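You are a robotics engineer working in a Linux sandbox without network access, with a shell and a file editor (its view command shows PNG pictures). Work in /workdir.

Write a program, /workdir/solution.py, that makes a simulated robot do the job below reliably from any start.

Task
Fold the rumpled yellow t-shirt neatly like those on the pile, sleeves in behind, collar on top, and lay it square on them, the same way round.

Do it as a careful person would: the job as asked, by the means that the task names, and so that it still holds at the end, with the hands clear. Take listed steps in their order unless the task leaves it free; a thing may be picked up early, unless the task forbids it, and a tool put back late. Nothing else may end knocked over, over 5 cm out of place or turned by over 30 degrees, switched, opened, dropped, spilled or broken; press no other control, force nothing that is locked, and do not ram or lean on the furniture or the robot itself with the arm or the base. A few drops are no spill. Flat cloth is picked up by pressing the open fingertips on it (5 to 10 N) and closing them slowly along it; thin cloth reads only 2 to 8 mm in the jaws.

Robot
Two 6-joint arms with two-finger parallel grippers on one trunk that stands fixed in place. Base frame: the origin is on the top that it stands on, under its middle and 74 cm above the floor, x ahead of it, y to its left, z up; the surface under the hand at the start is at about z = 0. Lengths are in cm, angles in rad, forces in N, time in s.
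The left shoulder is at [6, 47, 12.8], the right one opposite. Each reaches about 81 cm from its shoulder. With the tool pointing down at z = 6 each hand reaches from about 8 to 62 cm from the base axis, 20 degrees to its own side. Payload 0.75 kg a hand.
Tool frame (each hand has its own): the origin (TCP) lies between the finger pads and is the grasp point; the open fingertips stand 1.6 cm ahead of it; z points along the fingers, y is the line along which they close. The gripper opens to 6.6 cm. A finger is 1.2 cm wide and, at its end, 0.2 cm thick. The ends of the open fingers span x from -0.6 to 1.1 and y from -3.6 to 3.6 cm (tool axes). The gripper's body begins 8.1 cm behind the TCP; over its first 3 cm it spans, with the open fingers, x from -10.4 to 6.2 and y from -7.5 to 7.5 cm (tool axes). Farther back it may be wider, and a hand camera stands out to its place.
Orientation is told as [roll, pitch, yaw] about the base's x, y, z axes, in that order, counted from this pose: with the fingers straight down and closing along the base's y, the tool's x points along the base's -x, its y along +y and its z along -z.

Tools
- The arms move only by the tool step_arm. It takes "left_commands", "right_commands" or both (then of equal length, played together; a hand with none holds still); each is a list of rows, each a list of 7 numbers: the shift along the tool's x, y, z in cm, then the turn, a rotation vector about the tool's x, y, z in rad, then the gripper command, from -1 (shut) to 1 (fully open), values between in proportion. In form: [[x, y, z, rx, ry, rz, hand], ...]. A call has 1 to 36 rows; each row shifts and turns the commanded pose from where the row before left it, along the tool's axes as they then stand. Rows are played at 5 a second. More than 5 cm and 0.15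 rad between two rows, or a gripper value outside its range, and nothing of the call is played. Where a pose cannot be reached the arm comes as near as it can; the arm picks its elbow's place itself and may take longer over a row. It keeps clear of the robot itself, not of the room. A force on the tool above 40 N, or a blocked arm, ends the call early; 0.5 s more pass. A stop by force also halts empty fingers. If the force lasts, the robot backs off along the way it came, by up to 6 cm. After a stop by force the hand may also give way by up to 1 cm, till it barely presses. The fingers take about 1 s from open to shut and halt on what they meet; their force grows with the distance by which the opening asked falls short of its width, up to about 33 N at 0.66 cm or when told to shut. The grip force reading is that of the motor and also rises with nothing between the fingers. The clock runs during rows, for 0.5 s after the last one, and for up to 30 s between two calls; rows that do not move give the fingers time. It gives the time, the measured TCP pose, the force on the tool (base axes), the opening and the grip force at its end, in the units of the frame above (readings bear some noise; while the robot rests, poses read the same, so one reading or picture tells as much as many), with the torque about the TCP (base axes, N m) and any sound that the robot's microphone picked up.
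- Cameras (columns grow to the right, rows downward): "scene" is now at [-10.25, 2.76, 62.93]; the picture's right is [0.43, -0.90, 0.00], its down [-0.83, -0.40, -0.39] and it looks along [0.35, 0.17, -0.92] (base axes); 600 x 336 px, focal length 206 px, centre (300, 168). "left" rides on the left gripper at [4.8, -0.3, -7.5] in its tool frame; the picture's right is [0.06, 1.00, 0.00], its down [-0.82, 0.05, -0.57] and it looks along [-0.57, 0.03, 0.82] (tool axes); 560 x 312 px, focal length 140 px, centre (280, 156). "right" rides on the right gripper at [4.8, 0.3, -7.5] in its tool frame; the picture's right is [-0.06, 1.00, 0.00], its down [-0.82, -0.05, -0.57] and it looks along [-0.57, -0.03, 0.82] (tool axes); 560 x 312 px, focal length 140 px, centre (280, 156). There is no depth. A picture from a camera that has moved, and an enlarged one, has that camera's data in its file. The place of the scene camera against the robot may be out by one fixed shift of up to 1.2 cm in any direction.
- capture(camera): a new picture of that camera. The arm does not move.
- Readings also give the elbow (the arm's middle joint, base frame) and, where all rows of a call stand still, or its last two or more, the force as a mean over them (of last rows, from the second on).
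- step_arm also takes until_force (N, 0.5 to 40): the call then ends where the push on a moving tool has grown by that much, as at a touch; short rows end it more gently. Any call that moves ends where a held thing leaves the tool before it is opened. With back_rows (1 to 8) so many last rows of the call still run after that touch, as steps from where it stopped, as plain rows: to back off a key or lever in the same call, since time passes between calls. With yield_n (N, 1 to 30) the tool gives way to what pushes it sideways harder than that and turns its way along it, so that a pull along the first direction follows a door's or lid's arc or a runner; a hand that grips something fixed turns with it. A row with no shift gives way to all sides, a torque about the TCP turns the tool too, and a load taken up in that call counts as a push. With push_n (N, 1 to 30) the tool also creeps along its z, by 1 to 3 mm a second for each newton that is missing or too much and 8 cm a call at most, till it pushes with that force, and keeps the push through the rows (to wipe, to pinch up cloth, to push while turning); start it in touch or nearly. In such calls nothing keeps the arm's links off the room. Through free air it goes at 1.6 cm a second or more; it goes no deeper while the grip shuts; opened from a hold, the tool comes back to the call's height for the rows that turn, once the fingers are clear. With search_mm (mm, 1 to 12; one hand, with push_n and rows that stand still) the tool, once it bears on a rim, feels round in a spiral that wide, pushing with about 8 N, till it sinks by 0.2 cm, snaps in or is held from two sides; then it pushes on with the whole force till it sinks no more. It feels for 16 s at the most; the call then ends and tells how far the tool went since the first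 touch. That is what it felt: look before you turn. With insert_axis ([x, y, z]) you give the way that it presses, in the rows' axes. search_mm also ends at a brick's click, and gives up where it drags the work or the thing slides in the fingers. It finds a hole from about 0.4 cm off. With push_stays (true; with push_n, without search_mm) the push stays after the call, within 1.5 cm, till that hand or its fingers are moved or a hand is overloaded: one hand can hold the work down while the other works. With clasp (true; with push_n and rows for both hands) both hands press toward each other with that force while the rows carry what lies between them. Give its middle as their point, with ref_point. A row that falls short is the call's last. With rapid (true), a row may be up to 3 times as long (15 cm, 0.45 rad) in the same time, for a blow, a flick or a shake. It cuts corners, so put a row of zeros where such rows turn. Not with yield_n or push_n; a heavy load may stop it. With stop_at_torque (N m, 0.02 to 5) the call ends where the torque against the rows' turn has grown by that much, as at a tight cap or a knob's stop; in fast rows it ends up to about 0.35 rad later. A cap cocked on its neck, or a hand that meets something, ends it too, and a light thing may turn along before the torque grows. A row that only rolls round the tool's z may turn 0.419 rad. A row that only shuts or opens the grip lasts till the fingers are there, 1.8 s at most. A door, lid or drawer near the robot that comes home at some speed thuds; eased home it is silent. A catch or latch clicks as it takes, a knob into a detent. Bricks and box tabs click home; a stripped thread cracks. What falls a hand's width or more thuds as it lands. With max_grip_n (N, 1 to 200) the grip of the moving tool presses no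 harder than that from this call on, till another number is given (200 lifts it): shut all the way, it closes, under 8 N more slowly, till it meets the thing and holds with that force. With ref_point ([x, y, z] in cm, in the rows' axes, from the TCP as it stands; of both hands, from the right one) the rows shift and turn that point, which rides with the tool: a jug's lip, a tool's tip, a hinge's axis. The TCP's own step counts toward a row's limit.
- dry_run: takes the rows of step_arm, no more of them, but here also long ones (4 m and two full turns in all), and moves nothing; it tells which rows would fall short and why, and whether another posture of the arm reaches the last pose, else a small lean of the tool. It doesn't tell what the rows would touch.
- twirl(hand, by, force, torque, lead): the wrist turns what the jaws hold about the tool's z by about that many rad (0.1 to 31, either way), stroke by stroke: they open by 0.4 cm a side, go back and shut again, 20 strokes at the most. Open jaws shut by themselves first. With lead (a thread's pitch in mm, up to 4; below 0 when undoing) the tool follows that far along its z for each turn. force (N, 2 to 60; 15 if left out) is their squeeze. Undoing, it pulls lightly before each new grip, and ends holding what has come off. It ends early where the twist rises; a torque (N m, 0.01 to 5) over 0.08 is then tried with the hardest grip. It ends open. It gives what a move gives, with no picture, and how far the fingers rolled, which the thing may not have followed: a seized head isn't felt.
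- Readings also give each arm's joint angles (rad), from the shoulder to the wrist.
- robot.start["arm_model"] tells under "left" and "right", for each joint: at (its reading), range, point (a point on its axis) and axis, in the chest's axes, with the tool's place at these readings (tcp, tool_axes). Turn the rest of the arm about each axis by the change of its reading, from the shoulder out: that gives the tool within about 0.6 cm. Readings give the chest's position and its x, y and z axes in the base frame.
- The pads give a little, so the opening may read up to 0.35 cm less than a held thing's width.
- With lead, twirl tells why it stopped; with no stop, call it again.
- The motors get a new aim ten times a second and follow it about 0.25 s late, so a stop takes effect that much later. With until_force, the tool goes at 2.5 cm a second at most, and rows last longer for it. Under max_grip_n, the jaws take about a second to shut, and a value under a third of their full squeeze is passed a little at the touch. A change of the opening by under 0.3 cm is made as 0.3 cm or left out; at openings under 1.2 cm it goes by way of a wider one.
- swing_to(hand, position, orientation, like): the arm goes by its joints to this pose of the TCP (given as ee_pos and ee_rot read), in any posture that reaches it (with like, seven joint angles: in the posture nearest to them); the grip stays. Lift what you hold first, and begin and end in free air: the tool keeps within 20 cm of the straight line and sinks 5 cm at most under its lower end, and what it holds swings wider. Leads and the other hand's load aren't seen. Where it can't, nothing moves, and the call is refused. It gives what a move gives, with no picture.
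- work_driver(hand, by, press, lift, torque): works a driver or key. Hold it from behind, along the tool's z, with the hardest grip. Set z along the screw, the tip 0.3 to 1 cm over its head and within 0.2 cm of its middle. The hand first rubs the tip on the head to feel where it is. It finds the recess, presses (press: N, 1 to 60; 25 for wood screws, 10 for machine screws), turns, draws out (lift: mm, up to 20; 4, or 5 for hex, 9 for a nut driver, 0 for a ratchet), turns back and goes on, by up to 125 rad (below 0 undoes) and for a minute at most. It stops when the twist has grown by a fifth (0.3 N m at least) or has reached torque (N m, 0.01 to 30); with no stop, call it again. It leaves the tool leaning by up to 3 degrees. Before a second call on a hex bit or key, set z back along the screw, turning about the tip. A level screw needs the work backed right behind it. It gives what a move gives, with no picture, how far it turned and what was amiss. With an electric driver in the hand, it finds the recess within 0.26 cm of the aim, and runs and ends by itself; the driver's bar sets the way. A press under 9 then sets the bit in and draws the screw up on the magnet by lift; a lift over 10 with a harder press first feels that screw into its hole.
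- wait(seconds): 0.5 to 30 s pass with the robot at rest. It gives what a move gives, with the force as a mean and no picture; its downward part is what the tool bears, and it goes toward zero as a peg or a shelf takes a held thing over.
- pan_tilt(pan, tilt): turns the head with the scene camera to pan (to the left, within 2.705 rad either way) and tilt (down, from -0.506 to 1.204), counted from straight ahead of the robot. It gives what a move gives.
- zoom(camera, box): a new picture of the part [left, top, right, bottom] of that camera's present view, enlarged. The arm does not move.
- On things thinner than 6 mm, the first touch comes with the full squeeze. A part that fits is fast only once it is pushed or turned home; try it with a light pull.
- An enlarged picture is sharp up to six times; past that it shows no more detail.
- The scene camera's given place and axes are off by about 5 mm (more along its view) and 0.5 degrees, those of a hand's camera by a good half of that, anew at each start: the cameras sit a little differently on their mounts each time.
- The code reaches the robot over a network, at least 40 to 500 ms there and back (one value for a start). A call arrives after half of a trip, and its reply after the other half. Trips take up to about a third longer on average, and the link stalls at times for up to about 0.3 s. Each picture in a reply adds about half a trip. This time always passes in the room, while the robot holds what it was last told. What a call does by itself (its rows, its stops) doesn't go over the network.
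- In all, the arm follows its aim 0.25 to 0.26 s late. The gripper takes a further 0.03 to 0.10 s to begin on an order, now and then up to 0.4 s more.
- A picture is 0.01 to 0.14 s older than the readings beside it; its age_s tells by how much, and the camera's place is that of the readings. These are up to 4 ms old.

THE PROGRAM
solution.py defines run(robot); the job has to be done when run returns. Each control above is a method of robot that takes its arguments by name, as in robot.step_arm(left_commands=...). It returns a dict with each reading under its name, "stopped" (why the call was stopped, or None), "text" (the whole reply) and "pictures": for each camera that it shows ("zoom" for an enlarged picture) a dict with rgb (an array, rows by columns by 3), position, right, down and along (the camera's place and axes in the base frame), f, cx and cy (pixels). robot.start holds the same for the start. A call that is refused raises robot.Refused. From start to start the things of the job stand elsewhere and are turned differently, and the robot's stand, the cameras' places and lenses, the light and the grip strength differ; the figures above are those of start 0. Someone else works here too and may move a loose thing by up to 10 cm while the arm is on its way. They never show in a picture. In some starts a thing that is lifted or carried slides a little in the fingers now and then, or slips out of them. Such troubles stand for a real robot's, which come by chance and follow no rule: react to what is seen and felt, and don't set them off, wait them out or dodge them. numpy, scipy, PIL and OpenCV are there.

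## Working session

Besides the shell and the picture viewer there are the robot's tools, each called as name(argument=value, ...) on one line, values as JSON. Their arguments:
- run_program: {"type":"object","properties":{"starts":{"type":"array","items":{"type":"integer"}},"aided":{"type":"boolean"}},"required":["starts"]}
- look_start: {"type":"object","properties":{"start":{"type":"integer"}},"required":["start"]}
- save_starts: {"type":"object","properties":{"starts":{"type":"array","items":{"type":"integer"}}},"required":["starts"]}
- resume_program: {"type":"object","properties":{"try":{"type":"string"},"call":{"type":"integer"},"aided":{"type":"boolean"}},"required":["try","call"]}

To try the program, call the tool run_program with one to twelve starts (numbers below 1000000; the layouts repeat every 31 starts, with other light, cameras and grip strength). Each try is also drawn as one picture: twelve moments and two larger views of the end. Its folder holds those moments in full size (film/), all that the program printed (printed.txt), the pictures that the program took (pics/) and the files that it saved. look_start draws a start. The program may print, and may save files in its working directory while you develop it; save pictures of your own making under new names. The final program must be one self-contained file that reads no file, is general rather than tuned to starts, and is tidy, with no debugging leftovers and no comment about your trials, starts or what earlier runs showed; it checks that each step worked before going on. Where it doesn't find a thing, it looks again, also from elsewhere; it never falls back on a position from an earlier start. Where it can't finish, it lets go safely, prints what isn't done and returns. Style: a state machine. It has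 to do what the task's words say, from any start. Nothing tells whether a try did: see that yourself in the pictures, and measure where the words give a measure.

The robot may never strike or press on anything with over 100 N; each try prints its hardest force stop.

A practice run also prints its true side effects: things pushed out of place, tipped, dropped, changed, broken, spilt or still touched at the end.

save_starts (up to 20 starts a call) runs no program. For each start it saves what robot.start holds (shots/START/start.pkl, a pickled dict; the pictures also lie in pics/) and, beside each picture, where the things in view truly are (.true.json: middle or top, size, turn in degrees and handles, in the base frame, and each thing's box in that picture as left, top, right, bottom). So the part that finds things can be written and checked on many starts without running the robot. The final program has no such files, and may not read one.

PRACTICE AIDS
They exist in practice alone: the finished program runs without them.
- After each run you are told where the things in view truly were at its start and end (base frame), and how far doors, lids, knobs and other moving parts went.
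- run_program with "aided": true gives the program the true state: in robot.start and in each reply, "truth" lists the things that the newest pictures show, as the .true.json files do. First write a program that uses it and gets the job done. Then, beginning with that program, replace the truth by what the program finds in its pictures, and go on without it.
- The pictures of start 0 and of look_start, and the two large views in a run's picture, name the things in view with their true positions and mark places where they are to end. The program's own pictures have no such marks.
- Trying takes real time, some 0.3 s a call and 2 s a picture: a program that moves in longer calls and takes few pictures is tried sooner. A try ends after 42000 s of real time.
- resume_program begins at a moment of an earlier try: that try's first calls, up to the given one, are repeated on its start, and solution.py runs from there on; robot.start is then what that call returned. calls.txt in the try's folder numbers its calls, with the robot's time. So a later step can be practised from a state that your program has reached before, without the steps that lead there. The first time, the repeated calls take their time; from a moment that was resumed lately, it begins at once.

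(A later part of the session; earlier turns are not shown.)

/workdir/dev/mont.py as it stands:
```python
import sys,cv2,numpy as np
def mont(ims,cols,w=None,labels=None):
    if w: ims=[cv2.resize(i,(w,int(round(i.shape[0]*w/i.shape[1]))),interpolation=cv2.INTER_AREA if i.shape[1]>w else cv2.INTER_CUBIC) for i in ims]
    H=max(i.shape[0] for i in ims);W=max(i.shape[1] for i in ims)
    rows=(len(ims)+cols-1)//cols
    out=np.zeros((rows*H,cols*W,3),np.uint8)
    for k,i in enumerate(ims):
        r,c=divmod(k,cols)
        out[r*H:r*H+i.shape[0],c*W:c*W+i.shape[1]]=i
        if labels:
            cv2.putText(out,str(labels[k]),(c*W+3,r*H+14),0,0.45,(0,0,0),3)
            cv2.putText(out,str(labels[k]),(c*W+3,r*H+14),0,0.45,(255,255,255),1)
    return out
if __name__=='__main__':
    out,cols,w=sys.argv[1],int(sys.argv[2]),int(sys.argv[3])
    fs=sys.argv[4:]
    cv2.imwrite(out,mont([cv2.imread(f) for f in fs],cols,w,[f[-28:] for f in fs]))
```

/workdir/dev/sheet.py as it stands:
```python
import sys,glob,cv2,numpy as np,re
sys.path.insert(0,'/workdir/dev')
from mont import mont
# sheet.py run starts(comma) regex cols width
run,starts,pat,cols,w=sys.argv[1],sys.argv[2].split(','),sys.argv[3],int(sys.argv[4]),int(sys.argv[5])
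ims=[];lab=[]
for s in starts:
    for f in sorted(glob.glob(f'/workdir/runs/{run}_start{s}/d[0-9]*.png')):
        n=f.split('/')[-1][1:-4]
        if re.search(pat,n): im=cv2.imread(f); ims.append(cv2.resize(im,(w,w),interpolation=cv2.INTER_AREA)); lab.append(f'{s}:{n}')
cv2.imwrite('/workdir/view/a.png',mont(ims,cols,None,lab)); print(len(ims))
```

```bash
cd /workdir; python dev/sheet.py 035 361,358,349 'held|_end' 6 290; for s in 361 358 349; do echo "== $s"; awk '/LAY_ON_PILE$/{p=1} /TAKE_OFF_PILE$|SHAKE_OUT$/{p=0} p' runs/035_start$s/log.txt | grep -E "truth|costs" | grep -E "hands|costs|top 1[01]" | sed -E 's/own.*top/top/' | cut -c1-200; done
```

```text
24
== 361
       truth hands(0.0 0.0 22.0) neck (1.1 5.6 10.2) top 25.1 open 0.17 
       truth hands(0.0 0.0 23.9) neck (-0.1 5.8 12.3) top 26.6 open 0.16 
     costs [11.  6.]
       truth hands(0.0 0.0 18.8) neck (-0.6 4.8 6.6) top 21.8 open 0.16 
       truth hands(0.0 0.0 11.1) neck (-0.4 9.6 6.4) top 14.0 open 0.21 
       truth hands(0.0 0.0 8.0) neck (-0.3 13.6 6.4) top 11.0 open 0.23 
       truth  neck (-0.3 8.4 6.4) top 11.0 open 0.24 corners (-11.1 7.1 6.4) (-9.0 -9.0 7.5) (8.7 -9.7 7.3) (8.4 7.4 6.8)
       truth hands(0.0 0.0 22.1) neck (-0.6 5.8 9.5) top 26.3 open 0.15 
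       truth hands(0.0 0.0 24.0) neck (-1.9 6.1 11.6) top 28.0 open 0.15 
       truth hands(0.0 0.0 18.3) neck (-3.4 4.9 6.8) top 21.4 open 0.16 
       truth hands(0.0 0.0 11.3) neck (-2.9 9.0 6.4) top 14.9 open 0.22 
       truth hands(0.0 0.0 8.3) neck (-2.1 13.7 7.0) top 11.7 open 0.23 
       truth  neck (-2.5 8.5 7.0) top 11.1 open 0.24 corners (-10.3 7.5 6.7) (-8.9 -10.6 7.8) (8.4 -9.6 8.2) (6.6 9.3 6.7)
== 358
       truth hands(0.0 0.0 20.3) neck (-2.9 5.7 10.6) top 24.0 open 0.18 
     costs [ 0.  0.  0. 13.]
       truth hands(0.0 0.0 22.2) neck (-2.4 6.9 12.1) top 25.0 open 0.18 
     costs [12.  4.]
       truth hands(0.0 0.0 18.0) neck (-4.3 6.1 8.2) top 20.5 open 0.17 
       truth hands(0.0 0.0 10.7) neck (-3.8 9.1 6.4) top 12.8 open 0.23 
       truth hands(0.0 0.0 8.2) neck (-3.0 12.5 6.4) top 11.0 open 0.24 
       truth  neck (-4.3 9.0 6.4) top 11.0 open 0.24 corners (-11.2 10.1 8.1) (-9.8 -8.2 7.3) (7.5 -8.7 7.3) (6.4 9.2 6.8)
== 349
       truth hands(0.0 0.0 23.5) neck (-0.8 6.0 8.5) top 27.5 open 0.13 
       truth hands(0.0 0.0 25.7) neck (0.5 5.9 10.8) top 29.6 open 0.13 
     costs [19.  3.]
       truth hands(0.0 0.0 19.7) neck (-0.3 6.7 4.9) top 23.5 open 0.13 
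       truth hands(0.0 0.0 12.0) neck (-0.5 12.8 3.2) top 15.5 open 0.21 
       truth hands(0.0 0.0 7.8) neck (1.1 17.1 6.6) top 11.1 open 0.25 
       truth  neck (1.2 11.0 6.9) top 10.2 open 0.27 corners (-7.3 11.5 7.4) (-8.0 -9.4 9.4) (8.8 -10.5 7.3) (10.8 8.2 7.1)
```

View /workdir/view/a.png

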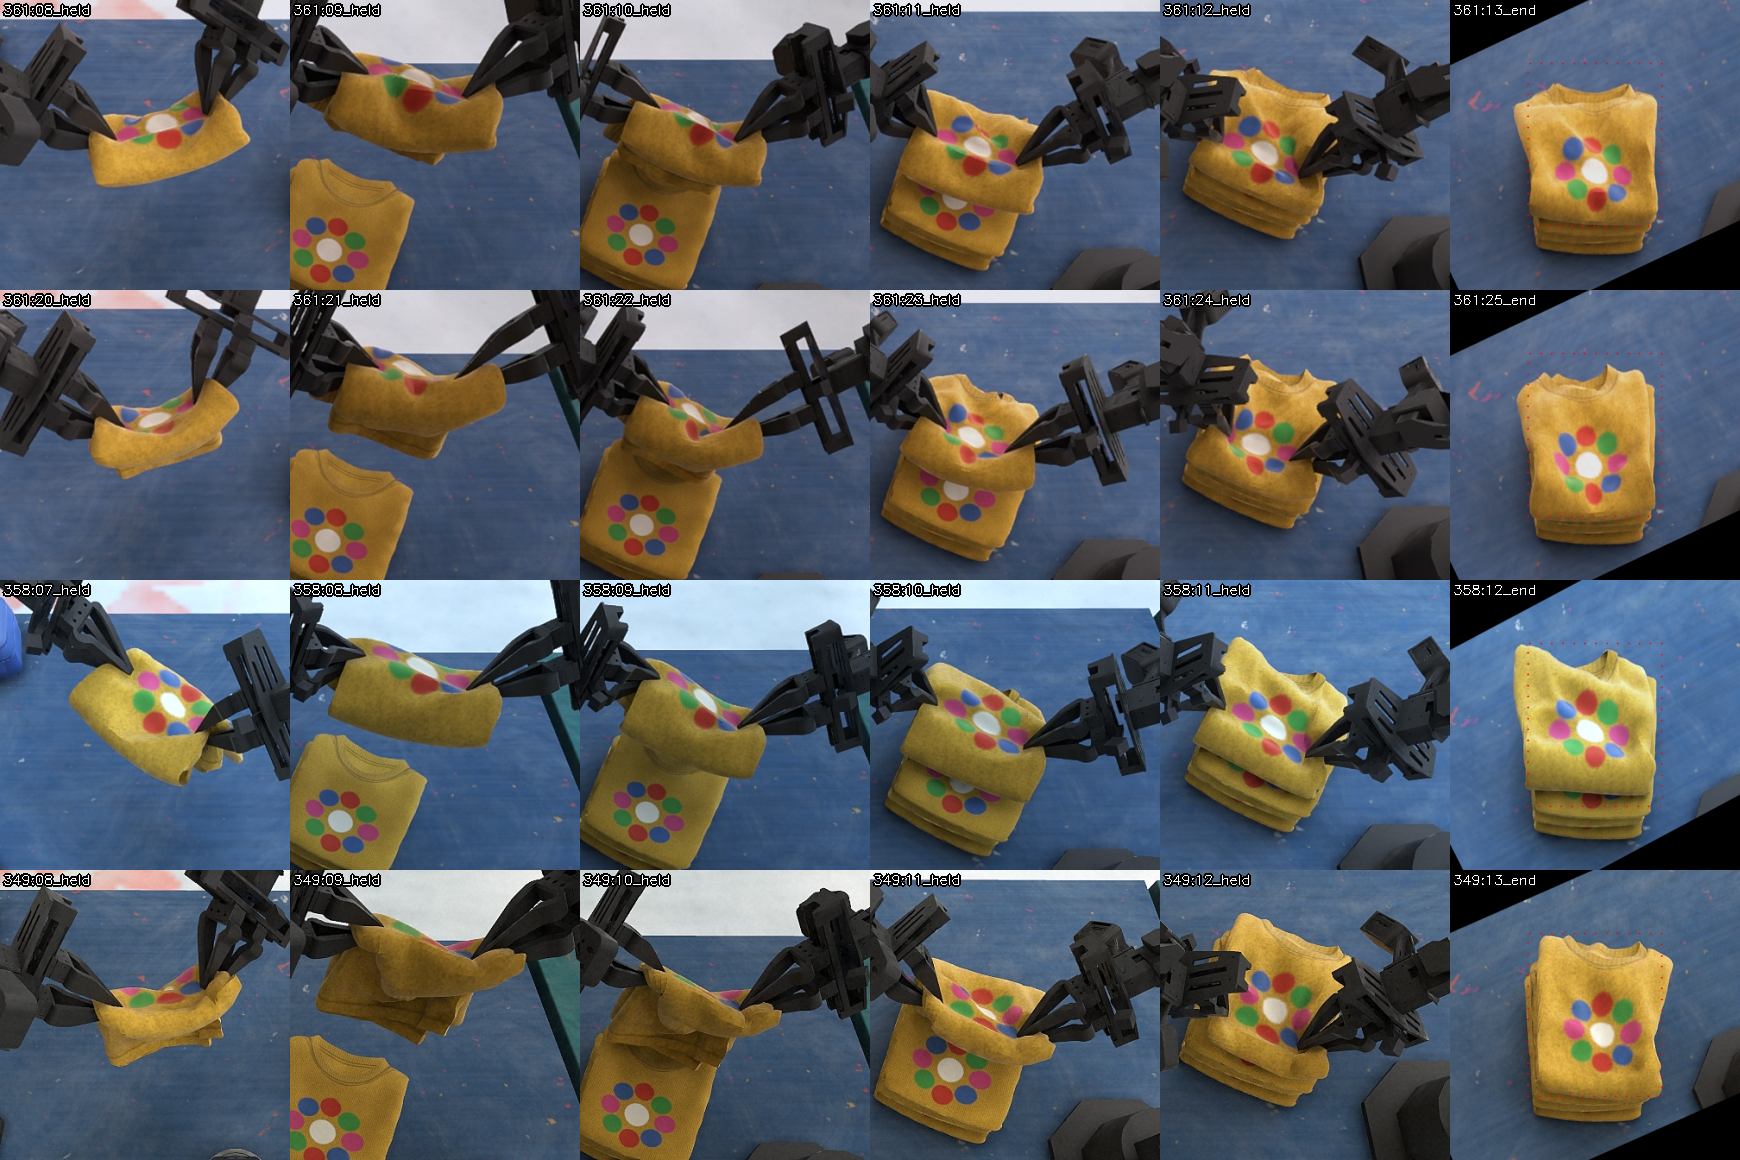

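```bash
cd /workdir; ls; wc -l src/*; cat src/i_job.py
```

```text
dev
old
pics
runs
shots
solution.py
src
start0
view
   192 src/a_geometry.py
   154 src/b_motion.py
   126 src/c_vision.py
   149 src/d_pattern.py
   316 src/e_room.py
   220 src/f_plan.py
   211 src/g_hands.py
   259 src/h_survey.py
   628 src/i_job.py
  2255 total


# ---------------------------------------------------------------- the job

class State(enum.Enum):
    CALIBRATE = "calibrate"
    ASSESS = "assess"
    SHAKE_OUT = "shake_out"
    LAY_BY_SHOULDERS = "lay_by_shoulders"
    LAY_BY_HEM = "lay_by_hem"
    FOLD_SIDES = "fold_sides"
    FOLD_IN_HALF = "fold_in_half"
    SHIFT_PACKET = "shift_packet"
    LAY_ON_PILE = "lay_on_pile"
    CHECK_PILE = "check_pile"
    TAKE_OFF_PILE = "take_off_pile"
    RECOVER = "recover"
    DONE = "done"
    GIVE_UP = "give_up"


class Landing(typing.NamedTuple):
    """A way onto the pile, which ends by drawing the shirt taut.

    Less cloth hanging ahead of the hands, a shorter run and an aim off the pile's middle spare reach.
    """

    cost: float
    longest_hang: float
    run: float
    draw: float
    miss: float


def passes(faults, allowance):
    """Whether all faults, each a multiple of its tolerance, are within the allowance; else it tells the worst."""
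    worst = max(faults, key=faults.get)
    if faults[worst] > allowance:
        print(f"        not neat enough: {worst}, {faults[worst]:.1f} times the tolerance")
    return faults[worst] <= allowance


class Job:
    """The state machine: each state is a method that returns the next one."""

    TIME_LIMIT, WALL_CLOCK_LIMIT, FRESH_START = 1800.0, 35000.0, 280.0
    WORST_PLAN, WORST_TRANSFER = 80.0, 150.0
    MOST_SETBACKS, MOST_TRAILS, MOST_LAYS, MOST_REFOLDS, MOST_SHIFTS, MOST_MISSES = 20, 3, 4, 2, 2, 4
    HEAD_POSES = ((Eyes.PAN, Eyes.TILT), (0.6, 1.15), (-0.6, 1.15), (0.0, 0.85))
    THICKNESS = {State.FOLD_SIDES: 0.8, State.FOLD_IN_HALF: 1.4}
    SPREAD_OUT, FOLDED = (State.LAY_BY_SHOULDERS, State.LAY_BY_HEM), (State.FOLD_SIDES, State.FOLD_IN_HALF)
    FINISHING = (State.FOLD_IN_HALF, State.SHIFT_PACKET, State.LAY_ON_PILE)
    INSTEAD = {State.FOLD_SIDES: State.LAY_BY_SHOULDERS, State.FOLD_IN_HALF: State.FOLD_SIDES,
               State.SHIFT_PACKET: State.LAY_ON_PILE, State.SHAKE_OUT: State.RECOVER}
    SHORTEST_DIAGONAL, SHORTEST_TRAIL = 39.5, 34.0
    FOLD_OPENING, STRETCH = 4.4, 1.1
    RELEASE, SWEEP = 1.5, 3.0
    HALF_OPENING, HALF_INSET, HALF_SURPLUS = 5.0, 2.0, 0.9
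    SCOOP_DEPTHS, SPREAD, DROOP = (4.6, 5.3, 5.8), 0.8, 0.65
    LANDINGS = (Landing(0, 20.0, 1.0, -0.1, 0.0), Landing(8, 16.0, 0.82, 0.4, 0.0),
                Landing(12, 16.0, 0.82, 0.4, 1.0), Landing(24, 14.5, 0.66, 1.0, 1.2))
    RELEASE_HEIGHT, TOP_HEIGHT, TOP_PRINT = Pile.HEIGHT + 1.5, Pile.HEIGHT + 2.6, np.array([0.0, -2.9])

    def __init__(self, robot):
        self.robot, self.began = robot, time.monotonic()
        self.arms = Arms(robot)
        self.hands = Hands(self.arms)
        self.eyes = Eyes(robot)
        self.survey = self.sight = None
        self.collar = self.hem = self.trunk = self.laid_in = self.diagonal = None
        self.face_up, self.sides_to_fold = False, {}
        self.last_move, self.failed = None, []
        self.shakes = self.lays = self.refolds = self.packets = self.shifts = self.misses = self.take_offs = self.setbacks = 0

    def run(self, state=State.CALIBRATE):
        while state not in (State.DONE, State.GIVE_UP):
            if state is not State.ASSESS:
                print(f"{self.arms.reading['time']:4.0f} s  {state.value}")
            try:
                following = getattr(self, state.value)()
                if state not in (State.ASSESS, State.RECOVER):
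                    self.failed = []
            except (Setback, self.robot.Refused) as setback:
                print(f"        setback: {setback}")
                following = self._after(setback, state)
            state = following
        getattr(self, state.value)()

    def _after(self, setback, state):
        """A shirt that lies out of the hands' reach is laid elsewhere; after other setbacks they are freed first."""
        self.setbacks += 1
        self.failed.append(state)
        if self.setbacks > self.MOST_SETBACKS:
            return State.GIVE_UP
        if not isinstance(setback, OutOfReach) or any(map(self.arms.holds_cloth, SIDES)) or state is State.TAKE_OFF_PILE:
            return State.RECOVER
        return self._instead(state)

    def _instead(self, state):
        """What to try where a move cannot be made."""
        if state is State.FOLD_SIDES and self.last_move in self.FOLDED:
            return State.SHAKE_OUT
        return self.INSTEAD.get(state, State.SHAKE_OUT)

    # ---- looking

    def calibrate(self):
        """Finds how the scene camera sits by looking at the shut fingertips."""
        eyes, sightings = self.eyes, []
        eyes.turn_head()
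        self.hands.go(Hands.REST, dict.fromkeys(SIDES, 0.0))
        backdrop = eyes.capture()
        for x, y, tilt in ((18, 28, 0.6), (45, 25, 0.1)):
            self.hands.go({side: outward(side, (x, y * SIGN[side], 11), tilt) for side in SIDES})
            for side in SIDES:
                tip, axes = self.arms.pose(side)
                picture = eyes.enlarge(tip, 7)
                pixel = fingertip_pixel(View(picture), backdrop, tip, axes)
                if pixel is not None:
                    sightings.append((picture, tip, pixel))
        if len(sightings) > 1:
            eyes.correction = camera_correction(sightings)[0]
        eyes.calibrated = True
        return State.ASSESS

    def look(self, height):
        """Finds the pile, the table and the shirt, turning the head elsewhere for what does not show."""
        eyes = self.eyes
        self.hands.park()
        self.sight = None
        for index, head in enumerate(self.HEAD_POSES):
            if index:
                eyes.turn_head(*head)
            eyes.capture()
            eyes.find_pile()
            if eyes.pile is not None:
                if self.survey is None or eyes.pile.shift_from(self.survey.pile) > 2:
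                    eyes.table = Table(eyes.overview)
                    self.survey = Survey(eyes)
                self.sight = eyes.find_shirt(height)
            if self.sight is not None:
                break
        if index:
            eyes.turn_head()
            eyes.capture()
        if eyes.pile is None:
            raise Setback("the pile is nowhere to be seen")

    def assess(self):
        """Looks at how the shirt lies and chooses the next move."""
        self.look(self.THICKNESS.get(self.last_move, CLOTH_HEIGHT))
        if self.sight is None:
            raise Setback("the shirt is nowhere to be seen")
        state = self._judge_packet() if self.last_move is State.FOLD_IN_HALF else None
        if state is None and self.last_move in self.FOLDED:
            state = self._judge_strip()
        state = state or self._judge_spread()
        if state is not State.SHAKE_OUT and self.failed.count(state) > 1 + (state in self.FINISHING):
            state = self._instead(state)
        return State.GIVE_UP if self._time_left() < 0 and state not in self.FINISHING else state

    def _time_left(self):
        """For how many more seconds of its own clock the robot may work, at its pace so far."""
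        now = self.arms.reading["time"]
        return min(self.TIME_LIMIT, now * self.WALL_CLOCK_LIMIT / (time.monotonic() - self.began)) - now

    def _late(self):
        """Whether there is no time left to begin afresh."""
        return self._time_left() < self.FRESH_START

    def _judge_spread(self):
        """The next move for a shirt that is not folded: folding, if one of its sides lies straight, else spreading."""
        sight, hems = self.sight, likely_hems(self.sight.silhouette)
        found = (sight.collar_above_print(10), sight.front_collar(), sight.neck_opposite(hems))
        self.collar = next(filter(self._fits_last_move, found), None)
        self.face_up = self.collar is not None
        if self.face_up and sight.print_middle is not None:
            self.sides_to_fold = self._straight_sides()
            if self.sides_to_fold:
                return State.FOLD_SIDES
        elif not self.face_up and sight.silhouette.area > 750:
            self.collar = self._find_collar()
            self.face_up = self.collar is not None and sight.area_of(sight.print, self.collar, (0, -14), (8, 9)) > 2
        self.hem = self._find_hem(hems)
        if self.lays >= self.MOST_LAYS or self.last_move in self.FOLDED or (self.collar is None and self.hem is None):
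            return State.SHAKE_OUT
        return State.LAY_BY_HEM if self.collar is None or self.hem is not None and self._hem_is_next() else State.LAY_BY_SHOULDERS

    def _hem_is_next(self):
        """Whether to go on by the hem where both ends of the shirt show."""
        if self.last_move is State.SHAKE_OUT:
            in_fold = self.laid_in.local(self.collar.origin)[1] > -7
            return self.diagonal.shows_hem or in_fold and self.survey.suits_hem()
        return self.last_move is State.LAY_BY_SHOULDERS and self.survey.suits_hem()

    def _fits_last_move(self, collar):
        """Whether there is a collar that points the way in which the shirt has just been spread out."""
        return collar is not None and (self.last_move not in self.SPREAD_OUT or abs(wrapped(collar.angle - self.laid_in.angle)) < 0.8)

    def _expected(self, point):
        """Where the last move may have left a point of the shirt; what passed for a cuff may have been a corner of the hem."""
        if self.last_move is State.SHAKE_OUT:
            return [self.laid_in.world(self.diagonal.place(point) * (way, 1)) for way in (1, -1)[:2 - self.diagonal.shows_hem]]
        return [self.laid_in.world(point)] if self.last_move in self.SPREAD_OUT else []

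    def _straight_sides(self):
        """The sides along which the shirt lies smooth and at its full length, each with its fault and its trunk."""
        sight, found = self.sight, {}
        for way in (1, -1):
            trunk = sight.trunk(self.collar, way)
            side, hem = trunk.sides[way], trunk.hem
            fault = max((LENGTH - trunk.length) / 2.4, side.roughness / 0.8, abs(side.slope) / 0.2, hem.roughness / 0.8,
                        abs(hem.slope) / 0.2, abs(trunk.frame.local(sight.print_middle)[0]) / 1.7, sight.wrinkles(trunk) / 25,
                        (sight.silhouette.distance(trunk.frame.world((way * 10.5, -4))) + 2.5) / 2.0)
            if side.seen and hem.seen and fault < 1 + 0.3 * max(self.lays - 1, 0):
                found[way] = fault, trunk
        return found

    def _find_collar(self):
        """The collar by its outline alone; a poorer likeness will do where the last move should have left it."""
        for error, collar in self.sight.collars():
            expected = any(np.linalg.norm(collar.origin - spot) < 8 for spot in self._expected((0, 0)))
            if error < (0.42 if expected and self._fits_last_move(collar) else 0.26):
                return collar
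        return None

    def _find_hem(self, hems):
        """The frame and width of the likeliest hem, or None; a poorer one will do where the last move should have left it."""
        spots, trust = self._expected((0, -LENGTH)), 5
        if self.last_move is State.SHAKE_OUT and self.diagonal.shows_hem:
            trust = 12
        elif self.last_move is State.SHAKE_OUT:
            spots.append(self.laid_in.world((0, -LENGTH - LEFT_CUFF[1] + 2)))
        hems = [(doubt - trust * any(np.linalg.norm(frame.origin - spot) < 9 for spot in spots), frame, width)
                for doubt, frame, width in hems]
        doubt, *hem = min(hems, key=cost_of, default=[math.inf])
        return hem if doubt < 3.5 else None

    def _folded_trunk(self):
        """Finds the trunk of a shirt that lies about as it was folded; tells whether it did."""
        neck = self.sight.neck(self.laid_in.angle)
        if neck is not None:
            self.trunk = self.sight.trunk(neck)
            self.collar, self.face_up = self.trunk.frame, True
        return neck is not None

    def _off_centre(self):
        """How far the collar and the print lie from midway between the creases."""
        trunk = self.trunk
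        return abs(trunk.reach(1, -5) - trunk.reach(-1, -5) - trunk.frame.local(self.sight.print_middle)[0]) / 2

    def _judge_strip(self):
        """The next move for a shirt whose sides have been folded, or None if it has to be spread out again."""
        if not self._folded_trunk() or not passes({"length": (LENGTH - self.trunk.length) / 4.2, "hem": self.trunk.hem.roughness / 1.5}, 1):
            return None
        trunk = self.trunk
        creases = {way: max(abs(trunk.reach(way, -5) - CREASE) / 2.1, abs(trunk.reach(way, -40) - HEM_CREASE) / 3.0,
                            trunk.sides[way].bulge / 1.7) for way in (1, -1)}
        self.sides_to_fold = {way: (fault, trunk) for way, fault in creases.items() if fault < 1}
        faults = {"right crease": creases[1], "left crease": creases[-1],
                  "width at the collar": abs(trunk.width(-5) - 18.4) / 1.8,
                  "width at the hem": abs(trunk.width(-40) - 16.9) / 2.7, "slant of the hem": abs(trunk.hem.slope) / 0.11,
                  "collar off centre": self._off_centre() / 1.4, "wrinkles": self.sight.wrinkles(trunk) / 45}
        if passes(faults, 1 + 0.2 * self.refolds + 0.5 * self._late()):
            return State.FOLD_IN_HALF
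        return State.FOLD_SIDES if self.sides_to_fold and self.refolds < self.MOST_REFOLDS else None

    def _judge_packet(self):
        """The next move if the shirt lies folded in half and fit for the pile, else None."""
        if not self._folded_trunk():
            return None
        trunk = self.trunk
        faults = {"length": abs(trunk.top + trunk.length - Pile.LENGTH) / 2.6, "slant of the fold": abs(trunk.hem.slope) / 0.15,
                  "width at the collar": abs(trunk.width(-4) - 19.2) / 2.3,
                  "width at the fold": abs(trunk.width(-18) - 18.7) / 2.8,
                  "sticking out": max(side.bulge for side in trunk.sides.values()) / 1.7,
                  "collar off centre": self._off_centre() / 1.8, "warp": self.sight.fit_print(trunk.frame.angle)[1] / 0.27}
        begun = bool(self.shifts or self.misses)
        if self.misses >= self.MOST_MISSES or not passes(faults, 1 + 0.1 * (self.packets - 1) + 0.2 * begun + self._late()):
            return None
        stay, = self.survey.packet(trunk.frame, self._inside_creases(GRIP_FROM_FOLD - trunk.length, 0), np.zeros((1, 2)))
        cramped = min(map(cost_of, self._shifts().values())) < stay
        return State.SHIFT_PACKET if cramped and self.shifts < self.MOST_SHIFTS * (1 + (stay > 15)) else State.LAY_ON_PILE

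    # ---- spreading the shirt out

    def _cheapest(self, options, kind=Plan, worst=WORST_PLAN):
        """The plan, and what goes with it, of the least awkward option: a cost, the arguments of a plan and more."""
< truncated lines 310-406 >
...         pinches.append(Pinch(collar.world(spot), collar.angle - QUARTER + heading(inwards), strictness=2))
        half_span = min(np.linalg.norm(pinches[0].point - pinches[1].point) / 2 + 0.9, SHOULDER_SPOT[0])
        return self._lay_sheet(State.LAY_BY_SHOULDERS, pinches, self.face_up, half_span)

    def lay_by_hem(self):
        """Hangs the shirt from the corners of its hem and lays it down face up."""
        frame, width = self.hem
        face_up = self.sight.area_of(self.sight.print, frame, (0, LENGTH - PRINT_DEPTH), (9, 9)) > 10
        if self.last_move is State.SHAKE_OUT and self.diagonal.shows_hem:
            face_up = self.diagonal.face_up((0, -LENGTH))
        pinches = [Pinch(frame.world((way * (width / 2 - 2.3), 1.7)), frame.angle, strictness=3) for way in (1, -1)]
        return self._lay_sheet(State.LAY_BY_HEM, pinches, face_up, min(width / 2 - 0.8, CORNER_SPOT[0]))

    def _lay_sheet(self, move, pinches, face_up, half_span):
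        """Lifts the shirt by two pinches, the first on its right as it lies, and draws it out over the table."""
        spot, way = (SHOULDER_SPOT, 1) if move is State.LAY_BY_SHOULDERS else (CORNER_SPOT, -1)
        options = []
        for hand in SIDES:
            starts = dict(zip((hand, OTHER[hand]), pinches if face_up else pinches[::-1]))
            points = {side: pinch.point for side, pinch in starts.items()}
            cost, frame = self.survey.sheet(spot, hand)
            cost += pair_cost({side: point[:2] for side, point in points.items()})
            ends = {side: frame.world(end) for side, end in across((half_span, spot[1]), hand).items()}
            options.append((cost, (starts, hang_and_lay(points, ends, way * frame.v, SHEET_SLOPE), 0.7), frame))
        plan, frame = self._cheapest(options)
        self.hands.pinch(plan.starts, *((3.2,) if move is State.LAY_BY_SHOULDERS else (4.0, SIDES)))
        self.last_move, self.laid_in, self.lays, self.refolds = move, frame, self.lays + 1, 0
        self.hands.carry(plan.legs[0], 4.0, rest=3)
        self.hands.carry(plan.legs[1], 3.5)
        if face_up:
            self.hands.set_down(dict.fromkeys(SIDES, 0.3))
            self.hands.spread_and_let_go(SIDES, 3.5)
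        else:
            self.hands.let_go(SIDES, 3.2)
        return State.ASSESS

    # ---- folding

    def fold_sides(self):
        """Hangs the shirt from the crease of one side and lays it down to and fro, so that both sides come to lie under it."""
        options = []
        for (way, top_hand), (cost, frame) in self.survey.strips.items():
            if way not in self.sides_to_fold:
                continue
            fault, trunk = self.sides_to_fold[way]
            hands, offsets = (top_hand, OTHER[top_hand]), np.array(FAN_PINCHES)
            if trunk.open_side:
                offsets[1] -= np.clip(HALF_WIDTH - trunk.reach(way, -40), 0, 2)
            else:
                offsets = np.minimum(offsets, trunk.reach(way, np.array([-5, -40])) - 1.2)
            spots = trunk.crease_ends(way, *offsets)
            top, hem = map(fan_way, offsets, FAN_CREASES)
            span = max(np.linalg.norm(spots[0] - spots[1]), 35.5) + self.STRETCH
            levels = np.sqrt(span ** 2 - ((top - hem) ** 2).sum(-1)) * [[0], [-1]] + TOP_PINCH + self.STRETCH / 2
            lay = {side: at_height(frame.world(np.stack([way * profile[:, 0], level], -1)), profile[:, 1])
                   for side, profile, level in zip(hands, (top, hem), levels)}
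            pinches = {side: Pinch(trunk.frame.world(spot), trunk.frame.angle + QUARTER, strictness=8) for side, spot in zip(hands, spots)}
            points = {side: pinch.point for side, pinch in pinches.items()}
            legs = [hang_points(points, {side: lay[side][0] for side in SIDES})]
            legs += [{side: lay[side][part] for side in SIDES} for part in (slice(1, len(FAN_SLOPE)), slice(len(FAN_SLOPE), None))]
            cost += 6 * fault ** 2 + pair_cost({side: point[:2] for side, point in points.items()})
            options.append((cost, (pinches, legs, 3.0), way, frame, hands[1]))
        plan, way, frame, hem_hand = self._cheapest(options)
        self.hands.pinch(plan.starts, self.FOLD_OPENING, [hem_hand])
        self.refolds += self.last_move in self.FOLDED
        self.last_move, self.laid_in = State.FOLD_SIDES, frame
        self.hands.carry(plan.legs[0], 3.5, rest=3)
        self.hands.lay(plan.legs[1], 3.0)
        self.hands.lay(plan.legs[2], 2.5)
        self.hands.let_go(SIDES, self.RELEASE, self.SWEEP * way * frame.u)
        return State.ASSESS

    def _inside_creases(self, level, inset):
        """Spots so far inside the two creases at this level, shared out between the hands as the pile needs it."""
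        return {side: self.trunk.edge_at(way, level) - (way * inset, 0) for side, way in self.survey.edge_of.items()}

    def _abreast(self, frame, half_span, profile):
        """The ways on which the hands, to either side of a frame's middle line, follow a profile to its origin."""
        return {side: lay_points(frame.world((way * half_span, 0)), frame.v, profile) for side, way in self.survey.edge_of.items()}

    def fold_in_half(self):
        """Lifts the strip's middle and draws it over the hem, so that the hem's half rolls under the collar's."""
        frame, spots = self.trunk.frame, self._inside_creases(-self.trunk.length / 2 - self.HALF_SURPLUS, self.HALF_INSET)
        ends = {side: frame.world(spot + (0.3 * np.sign(spot[0]), -HALF_FOLD_TRAVEL)) for side, spot in spots.items()}
        legs = [{side: lay_points(ends[side], -frame.v, profile) for side in SIDES} for profile in (HALF_FOLD_RISE, HALF_FOLD_SLOPE)]
        pinches = {side: Pinch(frame.world(spot), frame.angle, 0.5, 12) for side, spot in spots.items()}
        plan, = self._cheapest([(0, (pinches, legs, 4.0))])
        self.hands.pinch(plan.starts, self.HALF_OPENING, SIDES)
        self.last_move, self.laid_in = State.FOLD_IN_HALF, frame
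        self.packets, self.shifts, self.misses = self.packets + 1, 0, 0
        self.hands.carry(plan.legs[0], 2.5)
        self.hands.lay(plan.legs[1], 2.8, exact=2)
        self.hands.let_go(SIDES, self.RELEASE + 0.7, -self.SWEEP * frame.v)
        return State.ASSESS

    def _shifts(self):
        """For each hand, the best shift by which it could draw the folded shirt towards its own side: (cost, shift)."""
        trunk, best = self.trunk, {}
        creases, middles = (self._inside_creases(level, 0) for level in (GRIP_FROM_FOLD - trunk.length, -trunk.length / 2))
        for side, way in self.survey.edge_of.items():
            shifts = np.array([(way * pull, slant * pull) for pull in range(3, 15) for slant in np.linspace(-0.8, 0.8, 9)])
            costs = 1.5 + 0.1 * np.linalg.norm(shifts, axis=1) + self.survey.packet(trunk.frame, creases, shifts)
            costs += np.max([self.survey.shifted(trunk.frame, share * shifts).room_to_scoop(middles[side]) for share in (0, 0.5, 1)], 0)
            best[side] = costs.min(), shifts[costs.argmin()]
        return best

    def _edge_grips(self, level):
        """Where the hands are to pin the folded shirt as they scoop up its creases at this level; after a miss they bite deeper."""
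        frame, depth = self.trunk.frame, self.SCOOP_DEPTHS[min(self.misses, len(self.SCOOP_DEPTHS) - 1)]
        return {side: Pinch(frame.world(spot), heading(-self.survey.edge_of[side] * frame.u), 0.8)
                for side, spot in self._inside_creases(level, depth).items()}

    def shift_packet(self):
        """Draws the folded shirt by one crease to where both hands have room beside it."""
        frame, grips, options = self.trunk.frame, self._edge_grips(-self.trunk.length / 2), []
        for side, (cost, shift) in self._shifts().items():
            start = grips[side].point
            end = start + at_height(frame.world(shift) - frame.origin, 0.0)
            drag = np.array([start + 1.5 * UP, end + 1.5 * UP, end + 0.5 * UP])
            options.append((cost, ({side: grips[side]}, [{side: drag}], self.survey.edge_of), side))
        plan, side = self._cheapest(options, EdgePlan)
        self.shifts += 1
        if self.hands.scoop(side, *plan.starts[side]):
            start, axes = plan.starts[side]
            self.hands.carry({side: [(self.arms.aim[side][0] + point - start, axes) for point, _ in plan.legs[0][side]]}, 2.0)
        else:
            self.misses += 1
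        self.hands.slide_out([side])
        return State.ASSESS

    def _onto_pile(self, starts, hang, landing):
        """The legs from these points onto the pile, with so much of the folded shirt hanging ahead of the hands."""
        pile, trunk = self.eyes.pile.frame, self.trunk
        far = max(SHOULDER.values(), key=lambda shoulder: np.linalg.norm(shoulder[:2] - pile.origin))
        aim = pile.moved((landing.miss * np.sign(pile.local(far)[0]), (trunk.top + trunk.length) / 2 - hang - landing.draw))
        lay = self._abreast(aim, np.linalg.norm(starts["left"] - starts["right"]) / 2,
                            PACKET_SLOPE * (landing.run, hang / PACKET_HANG) + (0, self.RELEASE_HEIGHT))
        return [lift_points(starts, {side: way[0] for side, way in lay.items()}, 4), {side: way[1:] for side, way in lay.items()}]

    def _plan_transfer(self):
        """The plan for taking the folded shirt onto the pile, and how much of it hangs ahead of the hands."""
        trunk, options = self.trunk, []
        for landing in self.LANDINGS:
            hang = min(trunk.top + trunk.length - GRIP_FROM_FOLD, landing.longest_hang)
            grips = self._edge_grips(trunk.top - hang)
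            left, right = (trunk.frame.local(grips[side].point) for side in SIDES)
            heights = np.linspace(4, hang + self.RELEASE_HEIGHT - 1.3, 3)
            rise = self._abreast(trunk.frame.moved((left + right) / 2), abs(left[0] - right[0]) / 2 + self.SPREAD,
                                 np.stack([-0.012 * heights ** 2, heights], -1))
            legs = [rise, *self._onto_pile({side: way[-1] for side, way in rise.items()}, hang, landing)]
            options.append((landing.cost, (grips, legs, self.survey.edge_of, self.DROOP * landing.run), hang))
        return self._cheapest(options, EdgePlan, self.WORST_TRANSFER)

    def lay_on_pile(self):
        """Lifts the folded shirt by its creases near the fold and lays it on the pile, collar first."""
        plan, hang = self._plan_transfer()
        for count, side in enumerate(SIDES, 1):
            if not self.hands.scoop(side, *plan.starts[side]):
                self.misses += 1
                self.hands.slide_out(SIDES[:count])
                return State.ASSESS
        self.last_move = State.LAY_ON_PILE
        self.hands.carry(plan.legs[0], 3.0, rest=2)
        planned_for, aims = self.eyes.pile, self.arms.aim
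        self.eyes.capture()
        self.eyes.find_pile(0.35)
        if self.eyes.pile.shift_from(planned_for) > 2.0:
            starts = {side: aims[side][0] for side in SIDES}
            options = [(landing.cost, (aims, self._onto_pile(starts, hang, landing), self.survey.edge_of,
                                       self.DROOP * landing.run, plan.seats)) for landing in self.LANDINGS]
            plan, = self._cheapest(options, EdgePlan, self.WORST_TRANSFER)
        else:
            self.eyes.pile = planned_for
        self.hands.carry(plan.legs[-2], 2.6, rest=3)
        self.hands.land(plan.legs[-1], 2.6)
        self.hands.slide_out(SIDES)
        return State.CHECK_PILE

    def check_pile(self):
        """Looks whether the shirt lies smooth and square on the pile; if not, it is begun afresh while there is time."""
        self.hands.park()
        self.eyes.capture()
        beside = self.eyes.find_shirt()
        if beside is not None and beside.silhouette.area > 200:
            return State.ASSESS
        self.sight = self.eyes.look_at_pile(self.TOP_HEIGHT)
        if self.sight is None:
            raise Setback("the pile does not show")
        if self.sight.print_middle is not None and passes(self._faults_on_pile(), 1 + 0.08 * self.take_offs):
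            return State.DONE
        return State.GIVE_UP if self._late() else State.TAKE_OFF_PILE

    def _faults_on_pile(self):
        """How the top shirt differs from a neat one, as multiples of the tolerances."""
        sight, pile, frame = self.sight, self.eyes.pile, self.eyes.pile.frame
        mark, warp = sight.fit_print(frame.angle)
        upright, outline = Frame(mark.origin, frame.angle), frame.local(sight.silhouette.outline)
        likeness, neckline = sight.neckline_above(upright)
        middle, neckline = frame.local(mark.origin), frame.local(neckline)
        room = self.eyes.shadow(pile.corners(0.25, self.TOP_HEIGHT - 0.5), sight.silhouette.grid, self.TOP_HEIGHT)
        return {"warp": warp / 0.28, "wrinkles": sight.area_of(sight.ridges_across(frame), upright, (0, 2), (7, 6.5)) / 4.5,
                "shift across": abs(middle[0]) / 2.6, "shift along": abs(middle[1] - self.TOP_PRINT[1]) / 1.7,
                "turn": abs(mark.angle - frame.angle) / 0.2, "overhang": room.distance(sight.silhouette.outline).max() / 2.2,
                "hidden collar": (0.04 - likeness) / 0.024, "collar off centre": abs(neckline[0]) / 3.1,
                "collar set back": (10 - outline[farthest(outline, 1, 1, middle[0])[0], 1]) / 2.5}

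    # ---- ending

    def _free_hands(self):
        """Sets down what hangs from the hands, opens them and takes them to their rest."""
        arms = self.arms
        arms.resync()
        holding = [side for side in SIDES if arms.holds_cloth(side) and arms.place(side)[2] > 17]
        spot = self.survey.floor.middle if self.survey is not None else None
        keeper = min(holding, key=lambda side: reach_cost(side, spot), default=None)
        for side in sorted(SIDES, key=lambda side: side == keeper):
            if side == keeper:
                with contextlib.suppress(Setback):
                    self.hands.go({side: outward(side, at_height(spot, max(arms.place(side)[2], 30)), 0.5)})
                    arms.move({side: [(at_height(spot, 9), None)]})
                arms.resync()
            self.hands.withdraw(side)

    def recover(self):
        self._free_hands()
        if self.last_move in (State.SHAKE_OUT, *self.SPREAD_OUT):
            self.last_move = None
        if not self.eyes.calibrated:
            return State.CALIBRATE
        return State.CHECK_PILE if self.last_move is State.LAY_ON_PILE else State.ASSESS

    def done(self):
        print("The shirt lies folded on the pile.")

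    def give_up(self):
        try:
            self._free_hands()
        except (Setback, self.robot.Refused) as setback:
            print(f"The hands could not be cleared: {setback}")
        print("Not done: the shirt does not lie neatly folded on the pile.")


def run(robot):
    Job(robot).run()
```

```bash
cd /workdir; sed -n 305,410p src/i_job.py
```

```text
        silhouette = self.sight.silhouette
        radii = np.linalg.norm(silhouette.outline - silhouette.centre, axis=1)
        tips = sorted(tips_of(silhouette), key=lambda tip: -np.roll(radii, 20 - tip[0])[:41].mean())
        corners = [Pinch(silhouette.outline[index] + 2.3 * inwards, heading(inwards) + QUARTER, 0.4, 0.7) for index, inwards, _ in tips]
        corners = [corner for corner in corners if self.eyes.table.top.distance(corner.point[:2]) < -3]
        if not corners:
            corners = [Pinch(silhouette.nearest_edge(self.survey.floor.middle) * 0.8 + silhouette.centre * 0.2, 0.0, 0.4, 0.0)]
        return self._shake_from(corners[max(self.shakes - 1, 0) % min(3, len(corners))], LEFT_CUFF)

    def take_off_pile(self):
        """Spreads a shirt that lies badly on the pile out anew, from its chest."""
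        frame, middle, held = self.eyes.pile.frame, self.sight.print_middle, CHEST_SPOTS[self.shakes % 2]
        self.take_offs += 1
        spot = (self.TOP_PRINT if middle is None else frame.local(middle)) + (0, PRINT_DEPTH - 1) + held
        return self._shake_from(Pinch(frame.world(np.clip(spot, -7, 7)), frame.angle, Pile.HEIGHT + 1.4, 0.7), held)

    def _shake_from(self, pinch, held):
        """Hangs the shirt from a pinch, presumably on the spot held, takes its lowest corner too and lays it out between the two.

        Corners that lie less than a diagonal apart are the two cuffs; it is then hung from the second one first.
        """
        self.shakes, self.lays, self.refolds = self.shakes + 1, 0, 0
        for count in range(1, self.MOST_TRAILS + 1):
            first, trail = self._draw_trail(pinch, held)
            pinch = self._far_end(trail)
            span = min(np.linalg.norm(self.arms.place(first) - pinch.point) + 4, 51)
            if span > (self.SHORTEST_DIAGONAL if held == LEFT_CUFF else self.SHORTEST_TRAIL) or count == self.MOST_TRAILS:
                break
            held = RIGHT_CUFF
            self.hands.let_go([first])
            self.hands.park()
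        second, options = OTHER[first], []
        for diagonal in (Diagonal(held, 1), Diagonal(held, -1)):
            spots = across((diagonal.way * span / 2, 0), first)
            cost, frame = self.survey.diagonal(first, diagonal)
            legs = hang_and_lay({first: self.arms.aim[first][0], second: pinch.point},
                                {side: frame.world(spot) for side, spot in spots.items()}, frame.v, DIAGONAL_SLOPE)
            options.append((cost, ({first: self.arms.aim[first], second: pinch}, legs, 0.3), frame, diagonal))
        plan, self.laid_in, self.diagonal = self._cheapest(options)
        self.hands.pinch({second: plan.starts[second]}, 3.2)
        self.hands.carry(plan.legs[0], 4.0, rest=3)
        self.hands.carry(plan.legs[1], 3.5)
        self.hands.let_go(SIDES)
        return State.ASSESS

    def _far_end(self, trail):
        """The pinch at the far end of the trailing shirt."""
        self.eyes.capture()
        sight = self.eyes.find_shirt()
        if sight is None:
            raise Setback("the trailing shirt does not show")
        cloth = sight.silhouette.grid.points()[sight.silhouette.mask]
        tip = cloth[trail.local(cloth)[:, 1].argmin()]
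        inwards = unit(cloth[np.linalg.norm(cloth - tip, axis=1) < 4].mean(0) - tip)
        return Pinch(tip + 2.0 * inwards, heading(inwards) + QUARTER, strictness=1)

    def _draw_trail(self, pinch, held):
        """Lifts the shirt by a pinch and draws it over the table; tells the hand and where."""
        options = []
        for side in SIDES:
            cost, frame = self.survey.trail(side, held)
            lay = lay_points(frame.origin, frame.v, TRAIL_SLOPE)
            lift = np.array([pinch.point + 14 * UP, at_height((3 * pinch.point + lay[0]) / 4, 38 + pinch.point[2]), lay[0]])
            plan = {side: pinch}, [{side: lift}, {side: lay[1:]}], 0.1
            options.append((cost + 4 * (SIGN[side] * self.eyes.pile.frame.origin[1] > 0), plan, side, frame))
        plan, side, frame = self._cheapest(options)
        self.hands.pinch(plan.starts, 3.2 if held in CHEST_SPOTS else 4.0)
        self.last_move, self.laid_in = State.SHAKE_OUT, frame
        self.hands.carry(plan.legs[0], 4.5, rest=3)
        self.hands.carry(plan.legs[1], 4.0)
        return side, frame

    def lay_by_shoulders(self):
        """Hangs the shirt from its shoulders and lays it down face up; one that is tucked in is pinched near the neck."""
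        collar, silhouette, pinches = self.collar, self.sight.silhouette, []
        for way in (1, -1):
            seam, inwards = np.array([way * 12.5, -2.8]), unit([-way * 0.45, -1])
            outside = silhouette.distance(collar.world(seam))
            edge = seam if outside < -2 else collar.local(silhouette.nearest_edge(collar.world(seam)))
            spot = NECK_SPOT * (way, 1) if outside > 3.3 else edge + 1.8 * inwards
            pinches.append(Pinch(collar.world(spot), collar.angle - QUARTER + heading(inwards), strictness=2))
        half_span = min(np.linalg.norm(pinches[0].point - pinches[1].point) / 2 + 0.9, SHOULDER_SPOT[0])
        return self._lay_sheet(State.LAY_BY_SHOULDERS, pinches, self.face_up, half_span)

    def lay_by_hem(self):
        """Hangs the shirt from the corners of its hem and lays it down face up."""
        frame, width = self.hem
        face_up = self.sight.area_of(self.sight.print, frame, (0, LENGTH - PRINT_DEPTH), (9, 9)) > 10
        if self.last_move is State.SHAKE_OUT and self.diagonal.shows_hem:
            face_up = self.diagonal.face_up((0, -LENGTH))
        pinches = [Pinch(frame.world((way * (width / 2 - 2.3), 1.7)), frame.angle, strictness=3) for way in (1, -1)]
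        return self._lay_sheet(State.LAY_BY_HEM, pinches, face_up, min(width / 2 - 0.8, CORNER_SPOT[0]))

    def _lay_sheet(self, move, pinches, face_up, half_span):
        """Lifts the shirt by two pinches, the first on its right as it lies, and draws it out over the table."""
        spot, way = (SHOULDER_SPOT, 1) if move is State.LAY_BY_SHOULDERS else (CORNER_SPOT, -1)
        options = []
        for hand in SIDES:
            starts = dict(zip((hand, OTHER[hand]), pinches if face_up else pinches[::-1]))
            points = {side: pinch.point for side, pinch in starts.items()}
            cost, frame = self.survey.sheet(spot, hand)
            cost += pair_cost({side: point[:2] for side, point in points.items()})
            ends = {side: frame.world(end) for side, end in across((half_span, spot[1]), hand).items()}
            options.append((cost, (starts, hang_and_lay(points, ends, way * frame.v, SHEET_SLOPE), 0.7), frame))
        plan, frame = self._cheapest(options)
        self.hands.pinch(plan.starts, *((3.2,) if move is State.LAY_BY_SHOULDERS else (4.0, SIDES)))
```

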